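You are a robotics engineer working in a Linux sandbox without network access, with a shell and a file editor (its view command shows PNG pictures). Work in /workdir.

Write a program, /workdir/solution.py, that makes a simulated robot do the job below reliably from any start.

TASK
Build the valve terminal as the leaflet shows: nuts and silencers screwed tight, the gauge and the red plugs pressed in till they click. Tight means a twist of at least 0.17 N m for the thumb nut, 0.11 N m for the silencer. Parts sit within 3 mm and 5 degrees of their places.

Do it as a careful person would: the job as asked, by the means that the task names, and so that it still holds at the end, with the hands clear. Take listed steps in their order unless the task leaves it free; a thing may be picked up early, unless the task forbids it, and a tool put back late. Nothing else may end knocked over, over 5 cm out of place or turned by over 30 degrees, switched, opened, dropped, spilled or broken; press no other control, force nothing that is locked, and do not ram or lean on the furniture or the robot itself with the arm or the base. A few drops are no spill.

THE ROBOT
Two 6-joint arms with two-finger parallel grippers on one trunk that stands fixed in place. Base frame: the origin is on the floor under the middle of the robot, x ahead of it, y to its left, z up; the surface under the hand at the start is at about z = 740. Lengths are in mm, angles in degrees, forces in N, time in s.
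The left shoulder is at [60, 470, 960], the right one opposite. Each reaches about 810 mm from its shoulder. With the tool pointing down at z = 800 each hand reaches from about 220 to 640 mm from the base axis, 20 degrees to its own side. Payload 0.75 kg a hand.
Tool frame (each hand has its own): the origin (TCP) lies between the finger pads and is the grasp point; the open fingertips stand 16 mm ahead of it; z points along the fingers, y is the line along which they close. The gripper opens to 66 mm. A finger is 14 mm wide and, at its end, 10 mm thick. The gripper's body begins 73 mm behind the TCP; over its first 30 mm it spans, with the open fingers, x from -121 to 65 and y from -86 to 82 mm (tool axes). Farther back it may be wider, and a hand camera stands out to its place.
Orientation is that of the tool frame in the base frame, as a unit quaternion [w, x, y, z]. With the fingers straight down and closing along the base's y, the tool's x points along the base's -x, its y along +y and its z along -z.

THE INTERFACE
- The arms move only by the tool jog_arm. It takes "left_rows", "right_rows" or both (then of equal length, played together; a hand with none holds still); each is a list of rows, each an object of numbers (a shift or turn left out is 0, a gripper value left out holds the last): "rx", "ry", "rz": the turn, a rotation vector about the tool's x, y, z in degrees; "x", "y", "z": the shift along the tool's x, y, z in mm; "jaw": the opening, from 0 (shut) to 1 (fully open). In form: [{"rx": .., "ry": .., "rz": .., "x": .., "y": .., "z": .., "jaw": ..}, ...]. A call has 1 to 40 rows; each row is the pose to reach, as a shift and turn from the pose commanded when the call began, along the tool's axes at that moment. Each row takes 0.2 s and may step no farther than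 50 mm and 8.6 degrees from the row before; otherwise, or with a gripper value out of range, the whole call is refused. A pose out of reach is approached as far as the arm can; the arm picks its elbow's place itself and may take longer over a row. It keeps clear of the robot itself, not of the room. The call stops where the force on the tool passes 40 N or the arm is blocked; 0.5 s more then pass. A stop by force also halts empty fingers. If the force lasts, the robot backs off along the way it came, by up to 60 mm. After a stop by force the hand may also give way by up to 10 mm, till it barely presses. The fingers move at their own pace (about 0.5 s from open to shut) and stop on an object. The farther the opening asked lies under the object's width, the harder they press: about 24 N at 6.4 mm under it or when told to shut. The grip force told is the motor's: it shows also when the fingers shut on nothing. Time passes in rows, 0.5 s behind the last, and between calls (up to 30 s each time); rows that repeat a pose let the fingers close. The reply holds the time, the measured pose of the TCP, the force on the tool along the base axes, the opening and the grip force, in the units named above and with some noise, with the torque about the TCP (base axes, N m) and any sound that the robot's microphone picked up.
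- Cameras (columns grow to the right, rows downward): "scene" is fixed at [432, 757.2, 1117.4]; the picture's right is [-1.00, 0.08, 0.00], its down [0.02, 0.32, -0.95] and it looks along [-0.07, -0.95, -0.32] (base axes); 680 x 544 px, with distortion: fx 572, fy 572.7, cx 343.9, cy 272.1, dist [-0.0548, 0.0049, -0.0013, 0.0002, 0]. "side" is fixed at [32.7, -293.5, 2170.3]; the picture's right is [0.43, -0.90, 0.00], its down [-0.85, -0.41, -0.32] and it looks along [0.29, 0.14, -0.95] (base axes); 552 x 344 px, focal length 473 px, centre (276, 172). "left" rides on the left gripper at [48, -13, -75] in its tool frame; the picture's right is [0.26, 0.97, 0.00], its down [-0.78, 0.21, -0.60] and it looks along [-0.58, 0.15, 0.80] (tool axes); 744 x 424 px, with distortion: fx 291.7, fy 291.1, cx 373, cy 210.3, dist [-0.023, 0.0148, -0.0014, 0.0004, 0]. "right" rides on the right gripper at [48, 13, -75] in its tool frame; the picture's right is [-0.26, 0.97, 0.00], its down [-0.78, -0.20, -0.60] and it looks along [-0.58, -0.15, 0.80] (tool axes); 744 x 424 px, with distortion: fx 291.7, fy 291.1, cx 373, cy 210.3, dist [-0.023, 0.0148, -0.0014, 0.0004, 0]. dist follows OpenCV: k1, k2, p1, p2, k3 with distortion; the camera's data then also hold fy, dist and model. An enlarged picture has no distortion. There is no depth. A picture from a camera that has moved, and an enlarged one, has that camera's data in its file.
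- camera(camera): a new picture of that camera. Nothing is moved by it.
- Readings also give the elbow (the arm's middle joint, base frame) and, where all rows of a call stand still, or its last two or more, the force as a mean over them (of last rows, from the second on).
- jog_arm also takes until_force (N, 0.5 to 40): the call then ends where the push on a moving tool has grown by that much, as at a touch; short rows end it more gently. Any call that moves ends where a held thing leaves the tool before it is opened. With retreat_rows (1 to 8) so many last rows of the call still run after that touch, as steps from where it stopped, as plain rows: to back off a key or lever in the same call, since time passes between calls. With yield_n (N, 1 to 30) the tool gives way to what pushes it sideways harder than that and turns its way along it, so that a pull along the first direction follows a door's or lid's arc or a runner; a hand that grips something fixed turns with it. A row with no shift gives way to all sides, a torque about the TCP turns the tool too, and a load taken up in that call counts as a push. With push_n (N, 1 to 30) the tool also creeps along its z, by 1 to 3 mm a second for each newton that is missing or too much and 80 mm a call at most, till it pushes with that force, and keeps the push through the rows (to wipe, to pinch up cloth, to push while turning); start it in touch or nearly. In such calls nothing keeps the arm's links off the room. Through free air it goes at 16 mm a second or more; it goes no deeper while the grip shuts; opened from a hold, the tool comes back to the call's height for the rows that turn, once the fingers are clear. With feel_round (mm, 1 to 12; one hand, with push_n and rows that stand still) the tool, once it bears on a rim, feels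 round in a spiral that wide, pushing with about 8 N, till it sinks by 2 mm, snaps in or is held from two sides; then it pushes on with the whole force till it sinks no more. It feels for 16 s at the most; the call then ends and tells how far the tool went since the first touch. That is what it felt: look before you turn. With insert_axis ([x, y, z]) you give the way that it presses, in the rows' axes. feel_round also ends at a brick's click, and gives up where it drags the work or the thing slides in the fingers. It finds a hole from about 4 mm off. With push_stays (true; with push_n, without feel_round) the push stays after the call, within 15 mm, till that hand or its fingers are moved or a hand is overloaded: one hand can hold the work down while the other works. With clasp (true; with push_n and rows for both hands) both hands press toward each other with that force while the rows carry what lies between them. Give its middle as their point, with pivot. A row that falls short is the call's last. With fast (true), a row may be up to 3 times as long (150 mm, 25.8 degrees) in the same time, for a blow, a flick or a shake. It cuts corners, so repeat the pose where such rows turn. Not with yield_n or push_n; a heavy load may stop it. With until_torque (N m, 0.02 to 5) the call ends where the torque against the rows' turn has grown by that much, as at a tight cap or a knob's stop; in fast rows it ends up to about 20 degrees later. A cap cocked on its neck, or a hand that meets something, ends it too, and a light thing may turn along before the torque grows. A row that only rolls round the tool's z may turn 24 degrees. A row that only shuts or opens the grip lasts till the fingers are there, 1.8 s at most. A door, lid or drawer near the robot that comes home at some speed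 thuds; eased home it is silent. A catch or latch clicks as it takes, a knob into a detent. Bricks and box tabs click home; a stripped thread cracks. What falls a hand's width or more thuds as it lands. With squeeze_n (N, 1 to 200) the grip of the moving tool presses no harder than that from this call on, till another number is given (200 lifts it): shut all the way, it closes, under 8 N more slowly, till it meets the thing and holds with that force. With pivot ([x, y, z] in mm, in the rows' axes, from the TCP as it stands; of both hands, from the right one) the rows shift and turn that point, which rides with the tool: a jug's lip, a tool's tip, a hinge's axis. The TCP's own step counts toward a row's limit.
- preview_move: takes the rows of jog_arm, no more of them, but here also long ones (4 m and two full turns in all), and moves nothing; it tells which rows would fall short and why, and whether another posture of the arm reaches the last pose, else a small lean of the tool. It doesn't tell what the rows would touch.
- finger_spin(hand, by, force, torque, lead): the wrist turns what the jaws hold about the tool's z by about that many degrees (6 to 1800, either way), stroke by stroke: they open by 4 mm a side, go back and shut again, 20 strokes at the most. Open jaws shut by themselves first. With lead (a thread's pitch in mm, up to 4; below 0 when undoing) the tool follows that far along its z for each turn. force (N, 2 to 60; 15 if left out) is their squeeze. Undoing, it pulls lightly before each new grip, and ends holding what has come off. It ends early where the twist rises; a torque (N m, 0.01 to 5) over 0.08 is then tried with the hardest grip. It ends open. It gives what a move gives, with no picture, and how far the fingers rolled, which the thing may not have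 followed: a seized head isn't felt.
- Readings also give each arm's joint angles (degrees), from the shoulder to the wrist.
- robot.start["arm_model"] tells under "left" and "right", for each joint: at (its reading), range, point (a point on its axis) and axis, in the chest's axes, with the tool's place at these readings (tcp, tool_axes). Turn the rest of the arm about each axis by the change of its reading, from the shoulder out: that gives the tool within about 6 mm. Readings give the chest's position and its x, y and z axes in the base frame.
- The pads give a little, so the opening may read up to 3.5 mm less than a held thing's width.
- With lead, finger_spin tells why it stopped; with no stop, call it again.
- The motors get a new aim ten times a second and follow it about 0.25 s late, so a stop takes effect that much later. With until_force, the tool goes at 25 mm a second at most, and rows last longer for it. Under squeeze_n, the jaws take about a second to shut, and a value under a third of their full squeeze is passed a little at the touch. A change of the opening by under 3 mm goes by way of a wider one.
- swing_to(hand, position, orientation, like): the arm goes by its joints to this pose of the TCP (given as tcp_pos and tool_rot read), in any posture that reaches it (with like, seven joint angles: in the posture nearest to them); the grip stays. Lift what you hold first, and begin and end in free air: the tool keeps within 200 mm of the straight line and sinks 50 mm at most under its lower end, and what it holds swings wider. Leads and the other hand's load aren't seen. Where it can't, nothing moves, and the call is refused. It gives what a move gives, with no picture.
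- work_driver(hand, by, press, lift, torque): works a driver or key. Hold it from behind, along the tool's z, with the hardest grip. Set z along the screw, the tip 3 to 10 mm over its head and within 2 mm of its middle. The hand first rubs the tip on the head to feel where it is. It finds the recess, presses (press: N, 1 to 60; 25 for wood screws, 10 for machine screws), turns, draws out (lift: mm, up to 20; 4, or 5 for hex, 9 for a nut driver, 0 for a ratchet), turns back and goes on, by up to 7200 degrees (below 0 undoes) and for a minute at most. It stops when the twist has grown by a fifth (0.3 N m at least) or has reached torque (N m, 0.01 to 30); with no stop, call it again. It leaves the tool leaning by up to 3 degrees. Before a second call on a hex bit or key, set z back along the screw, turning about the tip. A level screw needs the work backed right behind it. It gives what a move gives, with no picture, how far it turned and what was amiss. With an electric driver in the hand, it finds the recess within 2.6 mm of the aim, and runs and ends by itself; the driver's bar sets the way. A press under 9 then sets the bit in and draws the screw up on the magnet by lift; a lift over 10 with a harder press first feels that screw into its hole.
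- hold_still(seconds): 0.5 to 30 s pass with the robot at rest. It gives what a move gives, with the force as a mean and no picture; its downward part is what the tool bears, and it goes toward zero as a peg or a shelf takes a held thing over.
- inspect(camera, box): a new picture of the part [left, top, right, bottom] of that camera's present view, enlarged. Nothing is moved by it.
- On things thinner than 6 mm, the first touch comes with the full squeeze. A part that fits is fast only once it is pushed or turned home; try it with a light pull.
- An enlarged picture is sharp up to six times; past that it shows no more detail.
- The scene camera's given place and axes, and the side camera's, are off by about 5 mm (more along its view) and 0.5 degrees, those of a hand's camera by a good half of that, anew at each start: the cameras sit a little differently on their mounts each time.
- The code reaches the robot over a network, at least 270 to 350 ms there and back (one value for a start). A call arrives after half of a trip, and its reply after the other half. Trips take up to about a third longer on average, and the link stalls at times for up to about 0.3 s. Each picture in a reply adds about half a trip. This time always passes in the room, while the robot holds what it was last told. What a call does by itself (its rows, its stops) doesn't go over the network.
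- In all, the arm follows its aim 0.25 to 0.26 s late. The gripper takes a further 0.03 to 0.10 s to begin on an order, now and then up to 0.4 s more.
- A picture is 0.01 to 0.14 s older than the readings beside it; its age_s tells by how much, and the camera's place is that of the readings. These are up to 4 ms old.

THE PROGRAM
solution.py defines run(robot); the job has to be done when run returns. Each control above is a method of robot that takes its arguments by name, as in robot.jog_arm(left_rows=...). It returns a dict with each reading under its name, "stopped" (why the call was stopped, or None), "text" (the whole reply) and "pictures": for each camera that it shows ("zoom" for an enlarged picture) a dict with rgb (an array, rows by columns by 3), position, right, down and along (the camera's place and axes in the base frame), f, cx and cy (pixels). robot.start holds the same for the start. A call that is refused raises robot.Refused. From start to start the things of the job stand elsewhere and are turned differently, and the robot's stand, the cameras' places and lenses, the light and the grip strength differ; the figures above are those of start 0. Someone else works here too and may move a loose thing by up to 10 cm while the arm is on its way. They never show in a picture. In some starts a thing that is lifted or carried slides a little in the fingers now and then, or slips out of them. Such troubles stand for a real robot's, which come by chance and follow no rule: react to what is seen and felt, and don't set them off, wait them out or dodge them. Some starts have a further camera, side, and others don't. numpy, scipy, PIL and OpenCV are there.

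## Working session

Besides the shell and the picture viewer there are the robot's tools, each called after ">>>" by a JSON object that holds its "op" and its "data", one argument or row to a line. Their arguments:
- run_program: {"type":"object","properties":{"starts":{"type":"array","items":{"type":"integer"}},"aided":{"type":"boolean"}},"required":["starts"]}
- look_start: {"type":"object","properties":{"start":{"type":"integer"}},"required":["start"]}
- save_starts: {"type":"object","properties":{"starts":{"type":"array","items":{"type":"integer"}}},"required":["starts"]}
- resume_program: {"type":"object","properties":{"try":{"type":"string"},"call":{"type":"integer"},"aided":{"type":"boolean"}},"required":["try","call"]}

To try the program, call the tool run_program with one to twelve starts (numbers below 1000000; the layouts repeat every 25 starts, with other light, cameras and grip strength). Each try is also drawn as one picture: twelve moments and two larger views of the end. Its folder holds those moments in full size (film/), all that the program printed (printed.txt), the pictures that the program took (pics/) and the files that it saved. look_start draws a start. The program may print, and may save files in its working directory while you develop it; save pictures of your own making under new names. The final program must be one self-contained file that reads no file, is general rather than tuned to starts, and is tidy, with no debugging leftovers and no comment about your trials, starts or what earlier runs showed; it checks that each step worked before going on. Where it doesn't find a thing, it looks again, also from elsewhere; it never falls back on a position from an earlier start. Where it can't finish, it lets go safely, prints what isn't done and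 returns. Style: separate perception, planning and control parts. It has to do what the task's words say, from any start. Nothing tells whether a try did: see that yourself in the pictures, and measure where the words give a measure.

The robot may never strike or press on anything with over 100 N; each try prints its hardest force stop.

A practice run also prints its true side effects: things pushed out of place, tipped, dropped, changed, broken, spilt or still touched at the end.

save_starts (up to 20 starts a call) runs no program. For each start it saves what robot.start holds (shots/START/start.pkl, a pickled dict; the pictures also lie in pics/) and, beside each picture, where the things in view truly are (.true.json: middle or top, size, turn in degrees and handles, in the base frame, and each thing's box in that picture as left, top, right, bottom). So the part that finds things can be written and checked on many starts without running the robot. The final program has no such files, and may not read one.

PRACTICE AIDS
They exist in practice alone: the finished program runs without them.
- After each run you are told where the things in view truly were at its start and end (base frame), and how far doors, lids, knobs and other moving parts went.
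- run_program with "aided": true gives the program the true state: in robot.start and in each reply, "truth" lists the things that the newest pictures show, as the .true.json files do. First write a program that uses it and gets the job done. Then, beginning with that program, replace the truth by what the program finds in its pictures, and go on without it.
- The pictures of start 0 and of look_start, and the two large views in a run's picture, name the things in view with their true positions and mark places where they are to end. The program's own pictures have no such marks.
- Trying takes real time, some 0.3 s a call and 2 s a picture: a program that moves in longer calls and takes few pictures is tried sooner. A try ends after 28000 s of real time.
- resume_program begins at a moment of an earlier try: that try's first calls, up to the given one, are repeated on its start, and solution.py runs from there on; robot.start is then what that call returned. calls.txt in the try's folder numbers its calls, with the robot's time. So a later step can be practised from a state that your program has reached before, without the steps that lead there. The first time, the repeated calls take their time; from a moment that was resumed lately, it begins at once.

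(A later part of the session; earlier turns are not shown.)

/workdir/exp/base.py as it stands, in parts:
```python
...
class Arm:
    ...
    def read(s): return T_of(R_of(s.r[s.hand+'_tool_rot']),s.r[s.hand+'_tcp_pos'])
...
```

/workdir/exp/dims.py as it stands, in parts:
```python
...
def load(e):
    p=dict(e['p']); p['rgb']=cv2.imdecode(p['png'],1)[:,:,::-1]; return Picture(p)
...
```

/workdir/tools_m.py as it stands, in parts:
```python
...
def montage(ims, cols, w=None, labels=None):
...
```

```bash
cd /workdir && cat exp/base.py exp/dims.py exp/all.py exp/e1.py exp/e2.py exp/e3.py tools_m.py py; ls tmp runs; ls shots/0 shots/0/pics
```

```text
import numpy as np, cv2, pickle, time
from scipy.spatial.transform import Rotation as Rot
np.set_printoptions(precision=2,suppress=True,linewidth=200)
def R_of(q): return Rot.from_quat([q[1],q[2],q[3],q[0]]).as_matrix()
def q_of(R):
    q=Rot.from_matrix(R).as_quat(); return [float(q[3]),float(q[0]),float(q[1]),float(q[2])]
def rot(v): return Rot.from_rotvec(np.radians(np.asarray(v,float))).as_matrix()
def rvec(R): return np.degrees(Rot.from_matrix(R).as_rotvec())
def T_of(R,p):
    T=np.eye(4); T[:3,:3]=R; T[:3,3]=p; return T
def inv(T): return T_of(T[:3,:3].T,-T[:3,:3].T@T[:3,3])
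DOWN=np.diag([-1.,1,-1])
def tool(p,yaw=0,tilt=0,side=0):
    return T_of(rot([0,0,yaw])@rot([0,-tilt,0])@rot([side,0,0])@DOWN,p)
class Arm:
    def __init__(s,robot,hand,log):
        s.robot=robot; s.hand=hand; s.log=log; s.r=robot.start; s.cmd=s.read()
    def read(s): return T_of(R_of(s.r[s.hand+'_tool_rot']),s.r[s.hand+'_tcp_pos'])
    def q(s): return np.array(s.r[s.hand+'_joint angles'])
    def rows(s,Ts,jaw=None):
        out=[]
        for T in Ts:
            D=inv(s.cmd)@T; v=rvec(D[:3,:3])
            row=dict(x=D[0,3],y=D[1,3],z=D[2,3],rx=v[0],ry=v[1],rz=v[2])
            if jaw is not None: row['jaw']=jaw
            out.append({k:float(x) for k,x in row.items()})
        return out
    def play(s,Ts,jaw=None,**kw):
        for i in range(0,len(Ts),40):
            part=Ts[i:i+40]
            s.r=s.robot.jog_arm(**{s.hand+'_rows':s.rows(part,jaw)},**kw)
            s.cmd=part[-1].copy()
            s.log.append(dict(kind='move',hand=s.hand,cmd=s.cmd.copy(),r={k:v for k,v in s.r.items() if k!='pictures'}))
            if s.r['stopped']:
                print('STOP',s.r['stopped']); s.cmd=s.read(); break
        return s.r
    def line(s,A,B,step=35,ang=8):
        v=rvec(A[:3,:3].T@B[:3,:3]); d=B[:3,3]-A[:3,3]
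        n=int(max(1,np.ceil(np.linalg.norm(d)/step),np.ceil(np.linalg.norm(v)/ang)))
        return [T_of(A[:3,:3]@rot(v*k/n),A[:3,3]+d*k/n) for k in range(1,n+1)]
    def go(s,T,jaw=None,hold=2,step=35,**kw):
        return s.play(s.line(s.cmd,T,step)+[T]*hold,jaw,**kw)
    def swing(s,T,like=None):
        kw={} if like is None else dict(like=like)
        s.r=s.robot.swing_to(hand=s.hand,position=[float(x) for x in T[:3,3]],orientation=q_of(T[:3,:3]),**kw)
        s.cmd=T.copy(); return s.r
    def hold(s,t=0.5):
        s.r=s.robot.hold_still(seconds=t); return s.r
    def pic(s,box=None,cam=None,tag=''):
        cam=cam or s.hand
        r=s.robot.camera(camera=cam) if box is None else s.robot.inspect(camera=cam,box=[int(b) for b in box])
        p=dict(r['pictures'][cam if box is None else 'zoom'])
        p['png']=cv2.imencode('.png',p.pop('rgb')[:,:,::-1])[1]
        s.log.append(dict(kind='pic',hand=s.hand,cam=cam,box=box,tag=tag,p=p,cmd=s.cmd.copy(),truth=r.get('truth'),r={k:v for k,v in s.r.items() if k!='pictures'}))
        return p
def project(p,X):
    d=np.atleast_2d(X)-p['position']; z=d@p['along']
    return np.stack([d@p['right']/z*p['f']+p['cx'],d@p['down']/z*p['f']+p['cy']],-1)
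def box_on(p,X,zoom,W=744,H=424):
    u=project(p,X)[0]; w,h=W/zoom,H/zoom
    l=np.clip(u[0]-w/2,0,W-w); t=np.clip(u[1]-h/2,0,H-h)
    return [l,t,l+w,t+h]
GREEN_MAT=(92,128,105); ALU=(185,185,178); DARK=(62,62,62); BLACK=(32,32,32); BLUE=(55,115,195); STEEL=(150,150,140)
BRASS=(165,135,55); WHITE=(215,215,205); RED=(175,35,38); HOLE=(85,85,80)
MAN=dict(x0=-84.5,x1=34,y0=-204,y1=110,gw=10.5,gl=26,px0=-19,px1=12,ph=8,pr=2,fx0=-48,fx1=-72,fh=11,fr=7.5,fi=3.6,fb=9,sx=-10,sy=90,sh=55,hx0=12,hx1=-66,hy=-140,hr=5.3,gx=-27,gy=-180,gr=4.5,d0=2,d1=-4,d2=-10,dr=2.2,H=24,bx0=-88,bx1=38,by0=-226,by1=132)
def manifold(d):
    g=type('D',(),d); s=[block((g.x0,g.x1),(g.y0,g.y1),(-g.H,0),ALU),block((g.bx0,g.bx1),(g.by0,g.by1),(-30,-g.H),(66,66,68))]
    for y in (56,28,0,-28,-56):
        s.append(paint(rectangle((-g.gl,g.gl),(y-g.gw,y+g.gw),0),DARK))
        for x in (g.d0,g.d1,g.d2): s.append(paint(circle(g.dr,0.05,(x,y),12),(150,150,145)))
        for x in (g.px0,g.px1): s.append(rod(g.pr,(0,g.ph),(80,80,76),(x,y),1.2,12))
        for x in (g.fx0,g.fx1):
            s+= [rod(7,(0,g.fb),(190,190,182),(x,y),corners=16),rod(g.fr,(g.fb,g.fh),BLUE,(x,y)),paint(circle(g.fi,g.fh,(x,y),16),(70,75,85))]
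    for y in (g.sy,-g.sy): s.append(rod(3,(0,g.sh),STEEL,(g.sx,y),corners=16))
    for x,y,r in ((g.hx0,g.hy,g.hr),(g.hx1,g.hy,g.hr),(g.gx,g.gy,g.gr)): s.append(paint(circle(r,0,(x,y)),HOLE))
    return Shape(s)
TABLE=Shape([block((-2000,2000),(-2000,2000),(-20,0),GREEN_MAT)])
def draw(pic,bodies,others=[],up=np.array([0,-0.6,-0.8]),scale=1,im=None):
    im=cv2.resize(pic.rgb[:,:,::-1],None,fx=scale,fy=scale,interpolation=cv2.INTER_CUBIC).copy()
    for i,b in enumerate(bodies):
        s=sample_edges(pic,b,bodies[:i]+bodies[i+1:]+others,up,3,1)
        for p,c in zip(s.pixels,s.contrast):
            q=np.round((p+.5)*scale-.5).astype(int); im[q[1],q[0]]=(0,255,255) if np.linalg.norm(c)>10 else (255,0,255)
    return im
def load(e):
    p=dict(e['p']); p['rgb']=cv2.imdecode(p['png'],1)[:,:,::-1]; return Picture(p)
def finger(sign,w,g):
    def ring(z,hw,a,b):
        y=(w/2+a,w/2+b) if sign>0 else (-w/2-b,-w/2-a)
        return rectangle((-hw,hw),y,z)
    return [Solid(ring(-34,g['w1'],g['i1'],g['o1']),ring(g['z0'],g['w0'],g['i0'],g['o0']),BLACK),Solid(ring(-58,30,g['i1']+2,27),ring(-34,g['w1'],g['i1'],g['o1']),BLACK)]
FING=dict(z0=16,w0=5.2,i0=0,o0=1.5,w1=23,i1=5,o1=25)
def fingers(w,g=FING): return Shape(finger(1,w,g)+finger(-1,w,g))
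def D(d): return type('D',(),d)
VAL=dict(h=30,cw=10.5,c0=5,c1=26.5,ch=46,ew=9,e0=4,e1=27,lx=20,lr=2)
def valve(d,col=BLUE):
    g=D(d); return Shape([block((-27,27),(-11,11),(0,g.h),(150,155,158)),block((g.c0,g.c1),(-g.cw,g.cw),(g.h,g.ch),col),block((-27.6,-27),(-g.ew,g.ew),(g.e0,g.e1),(45,45,45)),paint(circle(g.lr,g.ch,(g.lx,0),12),(210,165,40))])
BLK=dict(h=30,cw=8,c0=8,c1=24,ch=34)
def blank(d):
    g=D(d); return Shape([block((-27,27),(-11,11),(0,g.h),(42,42,42)),block((g.c0,g.c1),(-g.cw,g.cw),(g.h,g.ch),WHITE)])
NUT=dict(r=12.2,z0=5,z1=19,rc=9,rh=3.4)
def nut(d):
    g=D(d); return Shape([rod(g.r,(g.z0,g.z1),(42,42,42)),rod(g.rc,(0,g.z0),(30,30,30)),paint(circle(g.rh,g.z1,corners=16),(8,8,8))])
SIL=dict(rs=5,z0=7,r=9.7,z1=22,r1=8.5,r2=6.3,z2=43.5,r3=4.7)
def sil(d):
    g=D(d); return Shape([rod(g.rs,(0,g.z0),(110,95,40)),rod(g.r,(g.z0,g.z1),(95,100,40)),rod(g.r1,(g.z1,g.z2),(160,110,55),top_radius=g.r2),rod(g.r2,(g.z2,45),(160,110,55),top_radius=g.r3)])
PLG=dict(rs=3,z0=8,r=6,z1=25.5,r1=4.7,z2=27)
def plug(d):
    g=D(d); return Shape([rod(g.rs,(0,g.z0),(140,30,30)),rod(g.r,(g.z0,g.z1),(200,40,42)),rod(g.r,(g.z1,g.z2),(185,38,40),top_radius=g.r1)])
GAU=dict(rs=4,z0=8,rh=6.5,z1=14,r=18,z2=34.5,rd=16)
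def gauge(d):
    g=D(d); return Shape([rod(g.rs,(0,g.z0),(110,95,40)),rod(g.rh,(g.z0,g.z1),(110,100,40)),rod(g.r,(g.z1,g.z2),(38,38,38),corners=32),paint(circle(g.rd,g.z2,corners=32),WHITE)])
BAR=dict(r=3.7,hy=90,w=8,h=10)
def bar(d):
    g=D(d); return Shape([block((-g.w,g.w),(-102,102),(0,g.h),BRASS)]+[paint(circle(g.r,g.h,(0,s*g.hy)),(70,55,25)) for s in(1,-1)])
import pickle,time
for f in ['src/10_geometry.py','src/30_fit.py','exp/dims.py','exp/base.py','exp/kin.py','exp/ba.py']: exec(open(f).read())
from tools_m import *
def toolof(e): h=e['hand']; return T_of(R_of(e['r'][h+'_tool_rot']),e['r'][h+'_tcp_pos'])
def run(robot):
    log=[]; L=Arm(robot,'left',log); R=Arm(robot,'right',log)
    try:
        R.pic(cam='scene'); R.pic(cam='side')
        L.go(tool([300,400,1050]))
        R.go(tool([300,-400,1050]))
        R.pic(cam='side'); R.pic([200,140,360,260],cam='side');R.pic([300,240,430,380],cam='scene')
        rng=np.random.default_rng(0)
        M=np.array([400,-100,770.])
        for A,park in((R,[300,-400,1050]),(L,[300,400,1050])):
            sg=1 if A.hand=='left' else -1
            head=np.degrees(np.arctan2(M[1]-470*sg,340))
            k=0
            for yaw in [0,-45,-90,-45,0,45,90,45,0] :
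              for j in range(2):
                p=np.array([rng.uniform(300,400),rng.uniform(-200,-40) if sg<0 else rng.uniform(0,60),rng.uniform(850,960)])
                lean=rng.uniform(0,25) if j else 0
                T=tool(p,yaw)
                ax=rot([0,0,head+rng.uniform(-40,40)])@np.array([0,-lean,0])
                T[:3,:3]=rot(ax)@T[:3,:3]
                if sg>0: T[:3,3]+=T[:3,2]*[1,1,0]*150
                A.go(T,hold=3)
                A.pic(tag='cal')
                print(A.hand,yaw,T[:3,3],A.read()[:3,3]-T[:3,3],rvec(A.read()[:3,:3]@T[:3,:3].T),A.q())
            A.go(tool(park))
    finally:
        pickle.dump(log,open('log.pkl','wb'))
def run(robot):
    log=[]; L=Arm(robot,'left',log); R=Arm(robot,'right',log)
    sc=robot.start['pictures']['scene']
    try:
        L.go(tool([300,450,1080]))
        R.go(tool([400,-150,900]),hold=3)
        R.pic(box_on(sc,[420,-150,990],2.6,680,544),cam='scene',tag='g0')
        R.pic(box_on(sc,[400,-150,930],6,680,544),cam='scene',tag='g0z')
        R.go(tool([400,-150,900],90),hold=3)
        R.pic(box_on(sc,[400,-150,990],2.6,680,544),cam='scene',tag='g90')
        R.pic(box_on(sc,[400,-150,930],5,680,544),cam='scene',tag='g90z')
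        R.go(tool([400,-150,900],90),jaw=0.2,hold=3)
        R.pic(box_on(sc,[400,-150,930],5,680,544),cam='scene',tag='g90c')
        R.go(tool([450,-520,850],-20,-25),jaw=1,hold=3)
        for j in (1,0.8,0.55,0.35,0.18,0):
            R.go(R.cmd,jaw=j,hold=4); R.pic(tag='jaw')
        R.go(R.cmd,jaw=1,hold=3)
        def look(A,X,yaw,tilt,dist,zoom,tag):
            T=tool([0,0,0],yaw,tilt); T[:3,3]=np.array(X)-T[:3,2]*dist
            A.go(T,hold=4); p=A.pic(tag='cal'); A.pic(box_on(p,X,zoom),tag=tag)
        look(R,[425,-581,754],-17,45,80,5,'plug')
        R.go(tool([400,-400,900],20,20))
        look(R,[576,-253,762],10,50,100,4.5,'sil')
        look(R,[567,-186,750],25,45,100,5,'nut')
        look(R,[464,-177,757],35,45,110,4,'gauge')
        look(R,[464,-177,757],35,5,80,4,'gauge')
        look(R,[400,-83,780],70,30,130,2,'man')
        look(R,[380,-220,780],30,25,100,2,'man')
        look(R,[440,-440,755],0,10,150,1.6,'rack')
        R.go(tool([300,-400,1000]))
        L.go(tool([450,250,900],-30,30))
        look(L,[631,228,763],-25,50,100,3,'valve')
        look(L,[592,78,757],-40,50,110,3.5,'blank')
        look(L,[500,168,763],-30,10,80,3,'valve')
        look(L,[530,60,745],-40,30,100,3.5,'bar')
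        # friction
        T0=tool([420,100,860],-45)
        L.go(T0,hold=3)
        for ax in (2,0):
            for d in list(range(-2,-21,-2))+list(range(-17,21,3))+[15,10,5,0]:
                T=T0.copy(); T[ax,3]+=d; L.play([T,T])
        for t in range(4): L.hold(1.0); log.append(dict(kind='hold',r={k:v for k,v in L.r.items() if k!='pictures'}))
    finally:
        pickle.dump(log,open('log.pkl','wb'))
def run(robot):
    log=[]; out=[]
    try:
        for hand,p,yaw in(('right',[400,-70,880],45),('left',[480,200,880],-30)):
            A=Arm(robot,hand,log); K=Linkage(hand,robot.start)
            O=Arm(robot,'left',log)
            if hand=='right': O.swing(tool([330,400,1050]))
            A.swing(tool(p,yaw))
            q0=K.backward(A.cmd)
            def rec(tag,qc,qt): out.append((hand,tag,qc,qt,K.backward(A.read()),np.delete(A.q(),2),A.r[hand+'_force'],A.r['time']))
            rec('swing',q0,q0)
            sc=np.array([.4,1,1,.5,.6,.5])
            for s in list(np.arange(1,9)*.4)+list(3.2-np.arange(1,17)*.3)+list(-1.6+np.arange(1,17)*.3):
                q=q0+s*sc*[1,1,-1,1,1,1]; A.play([K.forward(q)]); rec('ramp',q,q)
            rng=np.random.default_rng(1)
            for k in range(10):
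                q=q0+rng.uniform(-2,2,6); amp=np.array([.5,2,1.6,.8,1.0,.8])*[1,1,-1,1,1,1]
                seq=[1,-.85,.7,-.58,.46,-.35,.25,-.15,0] if k<5 else [1,1,-.8,-.8,.6,.6,-.45,-.45,.3,.3,-.15,-.15,0]
                A.play([K.forward(q)]*2+[K.forward(q+amp*s) for s in seq]); rec('dith',q,q)
            A.swing(tool([330,400*(1 if hand=='left' else -1),1050]))
    finally:
        pickle.dump(out,open('log.pkl','wb'))
import cv2, numpy as np
def montage(ims, cols, w=None, labels=None):
    out=[]
    if w is None: w=ims[0].shape[1]
    h=max(int(i.shape[0]*w/i.shape[1]) for i in ims)
    for k,i in enumerate(ims):
        j=cv2.resize(i,(w,int(i.shape[0]*w/i.shape[1])),interpolation=cv2.INTER_AREA if w<i.shape[1] else cv2.INTER_CUBIC)
        c=np.zeros((h,w,3),np.uint8); c[:j.shape[0]]=j
        if labels: cv2.putText(c,str(labels[k]),(4,18),0,0.6,(0,255,255),2)
        out.append(c)
    while len(out)%cols: out.append(np.zeros((h,w,3),np.uint8))
    return np.vstack([np.hstack(out[r:r+cols]) for r in range(0,len(out),cols)])
#!/bin/bash
cd /workdir; PYTHONPATH=$PYTHONPATH:/workdir exec python3 "$@"
runs:
002_start1
004_start0
005_start0
006_start0
007_start0
007_start3
007_start7

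tmp:
a.png
a1.py
a2.py
a3.py
a4.py
a5.py
a6.py
a7.py
a7b.py
a7c.py
a8.py
a9.py
b.png
fits5.pkl
fits5b.pkl
k.py
m_scene0.png
m_scene1.png
m_side0.png
m_side1.png
shots/0:
pics
start.pkl

shots/0/pics:
000_left.json
000_left.png
000_left.true.json
000_right.json
000_right.png
000_right.true.json
000_scene.json
000_scene.png
000_scene.true.json
000_side.json
000_side.png
000_side.true.json
```

View /workdir/start0/pics/000_scene.png

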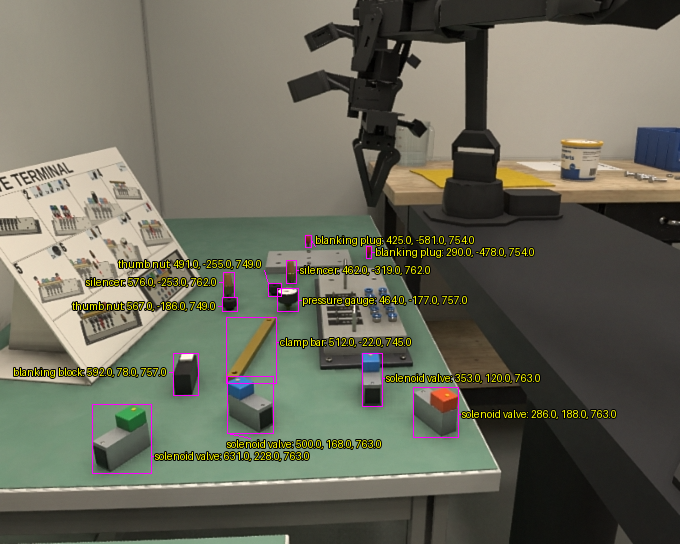

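View /workdir/start0/pics/000_right.png

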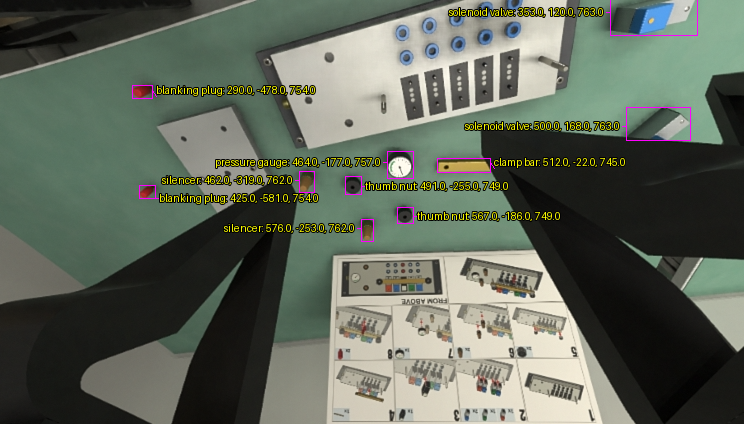

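```bash
cd /workdir && cat shots/0/pics/000_right.json; echo; head -c 900 shots/0/pics/000_right.true.json; echo; cat > tmp/b1.py <<'EOF'
exec(open('exp/all.py').read())
import json
zs={}
for s in range(25):
    st=pickle.load(open(f'shots/{s}/start.pkl','rb'))
    T={}
    import glob
    for f in glob.glob(f'shots/{s}/pics/*.true.json'):
        d=json.load(open(f))
        for t in (d if isinstance(d,list) else d['things']):
            T[str(t.get('middle',t.get('top')))]=t
    print(s,st['chest position'],np.round(st['left_tcp_pos']),np.round(st['right_tcp_pos']),sorted(set((t['name'][:5],round(t.get('middle',t.get('top'))[2],1)) for t in T.values() if 'valve' in t['name'] or 'bar' in t['name'])))
log=pickle.load(open('runs/006_start0/log.pkl','rb'))
ims=[];lab=[]
for e in log:
    if e['kind']=='pic' and e['tag'] in('plug','sil','nut','gauge','rack','bar','valve','man'):
        ims.append(cv2.imdecode(e['p']['png'],1)); lab.append(e['tag'])
cv2.imwrite('tmp/a.png',montage(ims,3,600,lab))
print({k:v for k,v in log[-10]['r'].items()})
EOF
./py tmp/b1.py
```

```text
{"position": [264.1, -155.2, 1141.9], "right": [0.2551, 0.9668, -0.0112], "down": [0.7803, -0.1991, 0.5928], "along": [0.5709, -0.1599, -0.8053], "f": 291.7, "cx": 373.0, "cy": 210.3, "fy": 291.1, "dist": [-0.023, 0.0148, -0.0014, 0.0004, 0], "model": "radial", "age_s": 0.042}
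{"time_s": 0.0, "things": [{"name": "solenoid valve", "centre": [500.0, 168.0, 763.0], "size": [22.0, 54.0, 46.0], "yaw": -135.0, "tilt": 0, "foot_top_z": [740.0, 786.0], "box": [626, 107, 690, 140]}, {"name": "solenoid valve", "centre": [631.0, 228.0, 763.0], "size": [22.0, 54.0, 46.0], "yaw": 145.0, "tilt": 0, "foot_top_z": [740.0, 786.0]}, {"name": "blanking block", "centre": [592.0, 78.0, 757.0], "size": [22.0, 54.0, 34.0], "yaw": -179.0, "tilt": 0, "foot_top_z": [740.0, 774.0]}, {"name": "solenoid valve", "centre": [353.0, 120.0, 763.0], "size": [22.0, 54.0, 46.0], "yaw": 177.0, "tilt": 0, "foot_top_z": [740.0, 786.0], "box": [610, -6, 697, 35]}, {"name": "solenoid valve", "centre": [286.0, 188.0, 763.0], "size": [22.0, 54.0, 46.0], "yaw": 26.0, "tilt": 0, "foot_top_z": [740.0, 786.0]}, {"name": "clamp bar", "centre": [512.0, -22.0, 745.0], "size": [204.0, 16.0, 10.0], "yaw": -102.0
0 [0.0, 0.1, 960.0] [350.  52. 988.] [ 312. -168. 1067.] []
1 [0.2, -0.2, 959.9] [ 379.  645. 1051.] [ 398. -260. 1043.] []
2 [0.0, 0.1, 960.2] [344.  85. 989.] [ 297. -193. 1118.] []
3 [-0.1, 0.0, 960.0] [ 331.  125. 1041.] [ 314. -164. 1079.] []
4 [-0.1, -0.0, 960.1] [344.  86. 989.] [ 360. -214. 1052.] []
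5 [-0.1, -0.2, 959.9] [ 354.   18. 1016.] [ 418. -337. 1072.] []
6 [0.1, -0.0, 960.0] [ 281.   73. 1077.] [ 382. -253. 1046.] []
7 [0.2, 0.0, 960.1] [ 305.  180. 1118.] [341. -92. 989.] []
8 [-0.1, 0.0, 960.1] [ 354.   31. 1024.] [ 435. -308. 1030.] []
9 [-0.1, -0.0, 960.0] [353.  34. 988.] [ 457. -335. 1020.] []
10 [-0.2, -0.0, 960.0] [ 288.   33. 1056.] [ 334. -252. 1030.] []
11 [0.1, -0.1, 960.0] [354.  -0. 987.] [ 425. -368. 1055.] []
12 [0.2, 0.0, 959.9] [ 286.   52. 1073.] [ 309. -173. 1066.] []
13 [0.1, -0.0, 959.9] [353.  28. 988.] [ 343. -239. 1044.] []
14 [-0.2, 0.1, 960.1] [325. 140. 990.] [ 264. -118. 1086.] []
15 [-0.0, -0.1, 960.0] [ 273.   99. 1069.] [ 318. -154. 1020.] []
16 [-0.3, -0.1, 960.0] [354.  -2. 987.] [ 460. -378. 1037.] []
17 [0.1, -0.0, 959.9] [341.  96. 989.] [ 309. -173. 1082.] []
18 [0.0, 0.0, 960.2] [ 285.   58. 1041.] [ 396. -305. 1030.] []
19 [-0.0, 0.1, 960.0] [ 278.   84. 1061.] [ 353. -226. 1066.] []
20 [-0.1, 0.2, 960.2] [ 344.   85. 1028.] [ 363. -208. 1024.] []
21 [-0.1, 0.0, 960.1] [ 350.   55. 1028.] [ 442. -332. 1031.] []
22 [-0.3, -0.0, 960.0] [ 286.   48. 1047.] [ 324. -264. 1105.] []
23 [0.1, 0.0, 960.0] [340.  96. 989.] [ 351. -226. 1036.] []
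24 [-0.0, -0.1, 960.0] [ 286.   48. 1061.] [ 347. -234. 1048.] []
{'stopped': None, 'text': "time: 155.0\nleft_tcp_pos: [388.9, 97.6, 897.4]\nleft_tool_rot: [-0.064, 0.396, 0.916, 0.004]\nleft_force: [-16.7, 17.0, -2.7]\nleft_wrist_torque: [-0.3, -0.15, 0.08]\nleft_gripper_width: 66.1\nleft_finger_force: 0.1\nleft_joint angles: [47.5, 37.1, 0.0, 65.9, 2.6, 83.9, 0.3]\nleft_elbow: [214.8, 301.9, 1162.9]\nright_tcp_pos: [371.7, -408.0, 1031.6]\nright_tool_rot: [-0.135, 0.002, 0.99, 0.051]\nright_force: [1.7, 0.2, -0.2]\nright_wrist_torque: [0.04, 0.0, 0.04]\nright_gripper_width: 65.5\nright_finger_force: 0.1\nright_joint angles: [6.6, 1.9, 0.0, 94.8, 7.6, 98.1, 6.9]\nright_elbow: [130.4, -459.4, 1258.5]\nleft joints allow a turn about the tool's z of: [170.0, -170.0]\nchest position: [0.0, 0.1, 960.0]\nchest axes: [[1.0, 0.0, 0.0], [0.0, 1.0, 0.0], [0.0, 0.0, 1.0]]", 'time': 155.0, 'left_tcp_pos': [388.9, 97.6, 897.4], 'left_tool_rot': [-0.064, 0.396, 0.916, 0.004], 'left_force': [-16.7, 17.0, -2.7], 'left_wrist_torque': [-0.3, -0.15, 0.08], 'left_gripper_width': 66.1, 'left_finger_force': 0.1, 'left_joint angles': [47.5, 37.1, 0.0, 65.9, 2.6, 83.9, 0.3], 'left_elbow': [214.8, 301.9, 1162.9], 'right_tcp_pos': [371.7, -408.0, 1031.6], 'right_tool_rot': [-0.135, 0.002, 0.99, 0.051], 'right_force': [1.7, 0.2, -0.2], 'right_wrist_torque': [0.04, 0.0, 0.04], 'right_gripper_width': 65.5, 'right_finger_force': 0.1, 'right_joint angles': [6.6, 1.9, 0.0, 94.8, 7.6, 98.1, 6.9], 'right_elbow': [130.4, -459.4, 1258.5], "left joints allow a turn about the tool's z of": [170.0, -170.0], 'chest position': [0.0, 0.1, 960.0], 'chest axes': [[1.0, 0.0, 0.0], [0.0, 1.0, 0.0], [0.0, 0.0, 1.0]]}
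```

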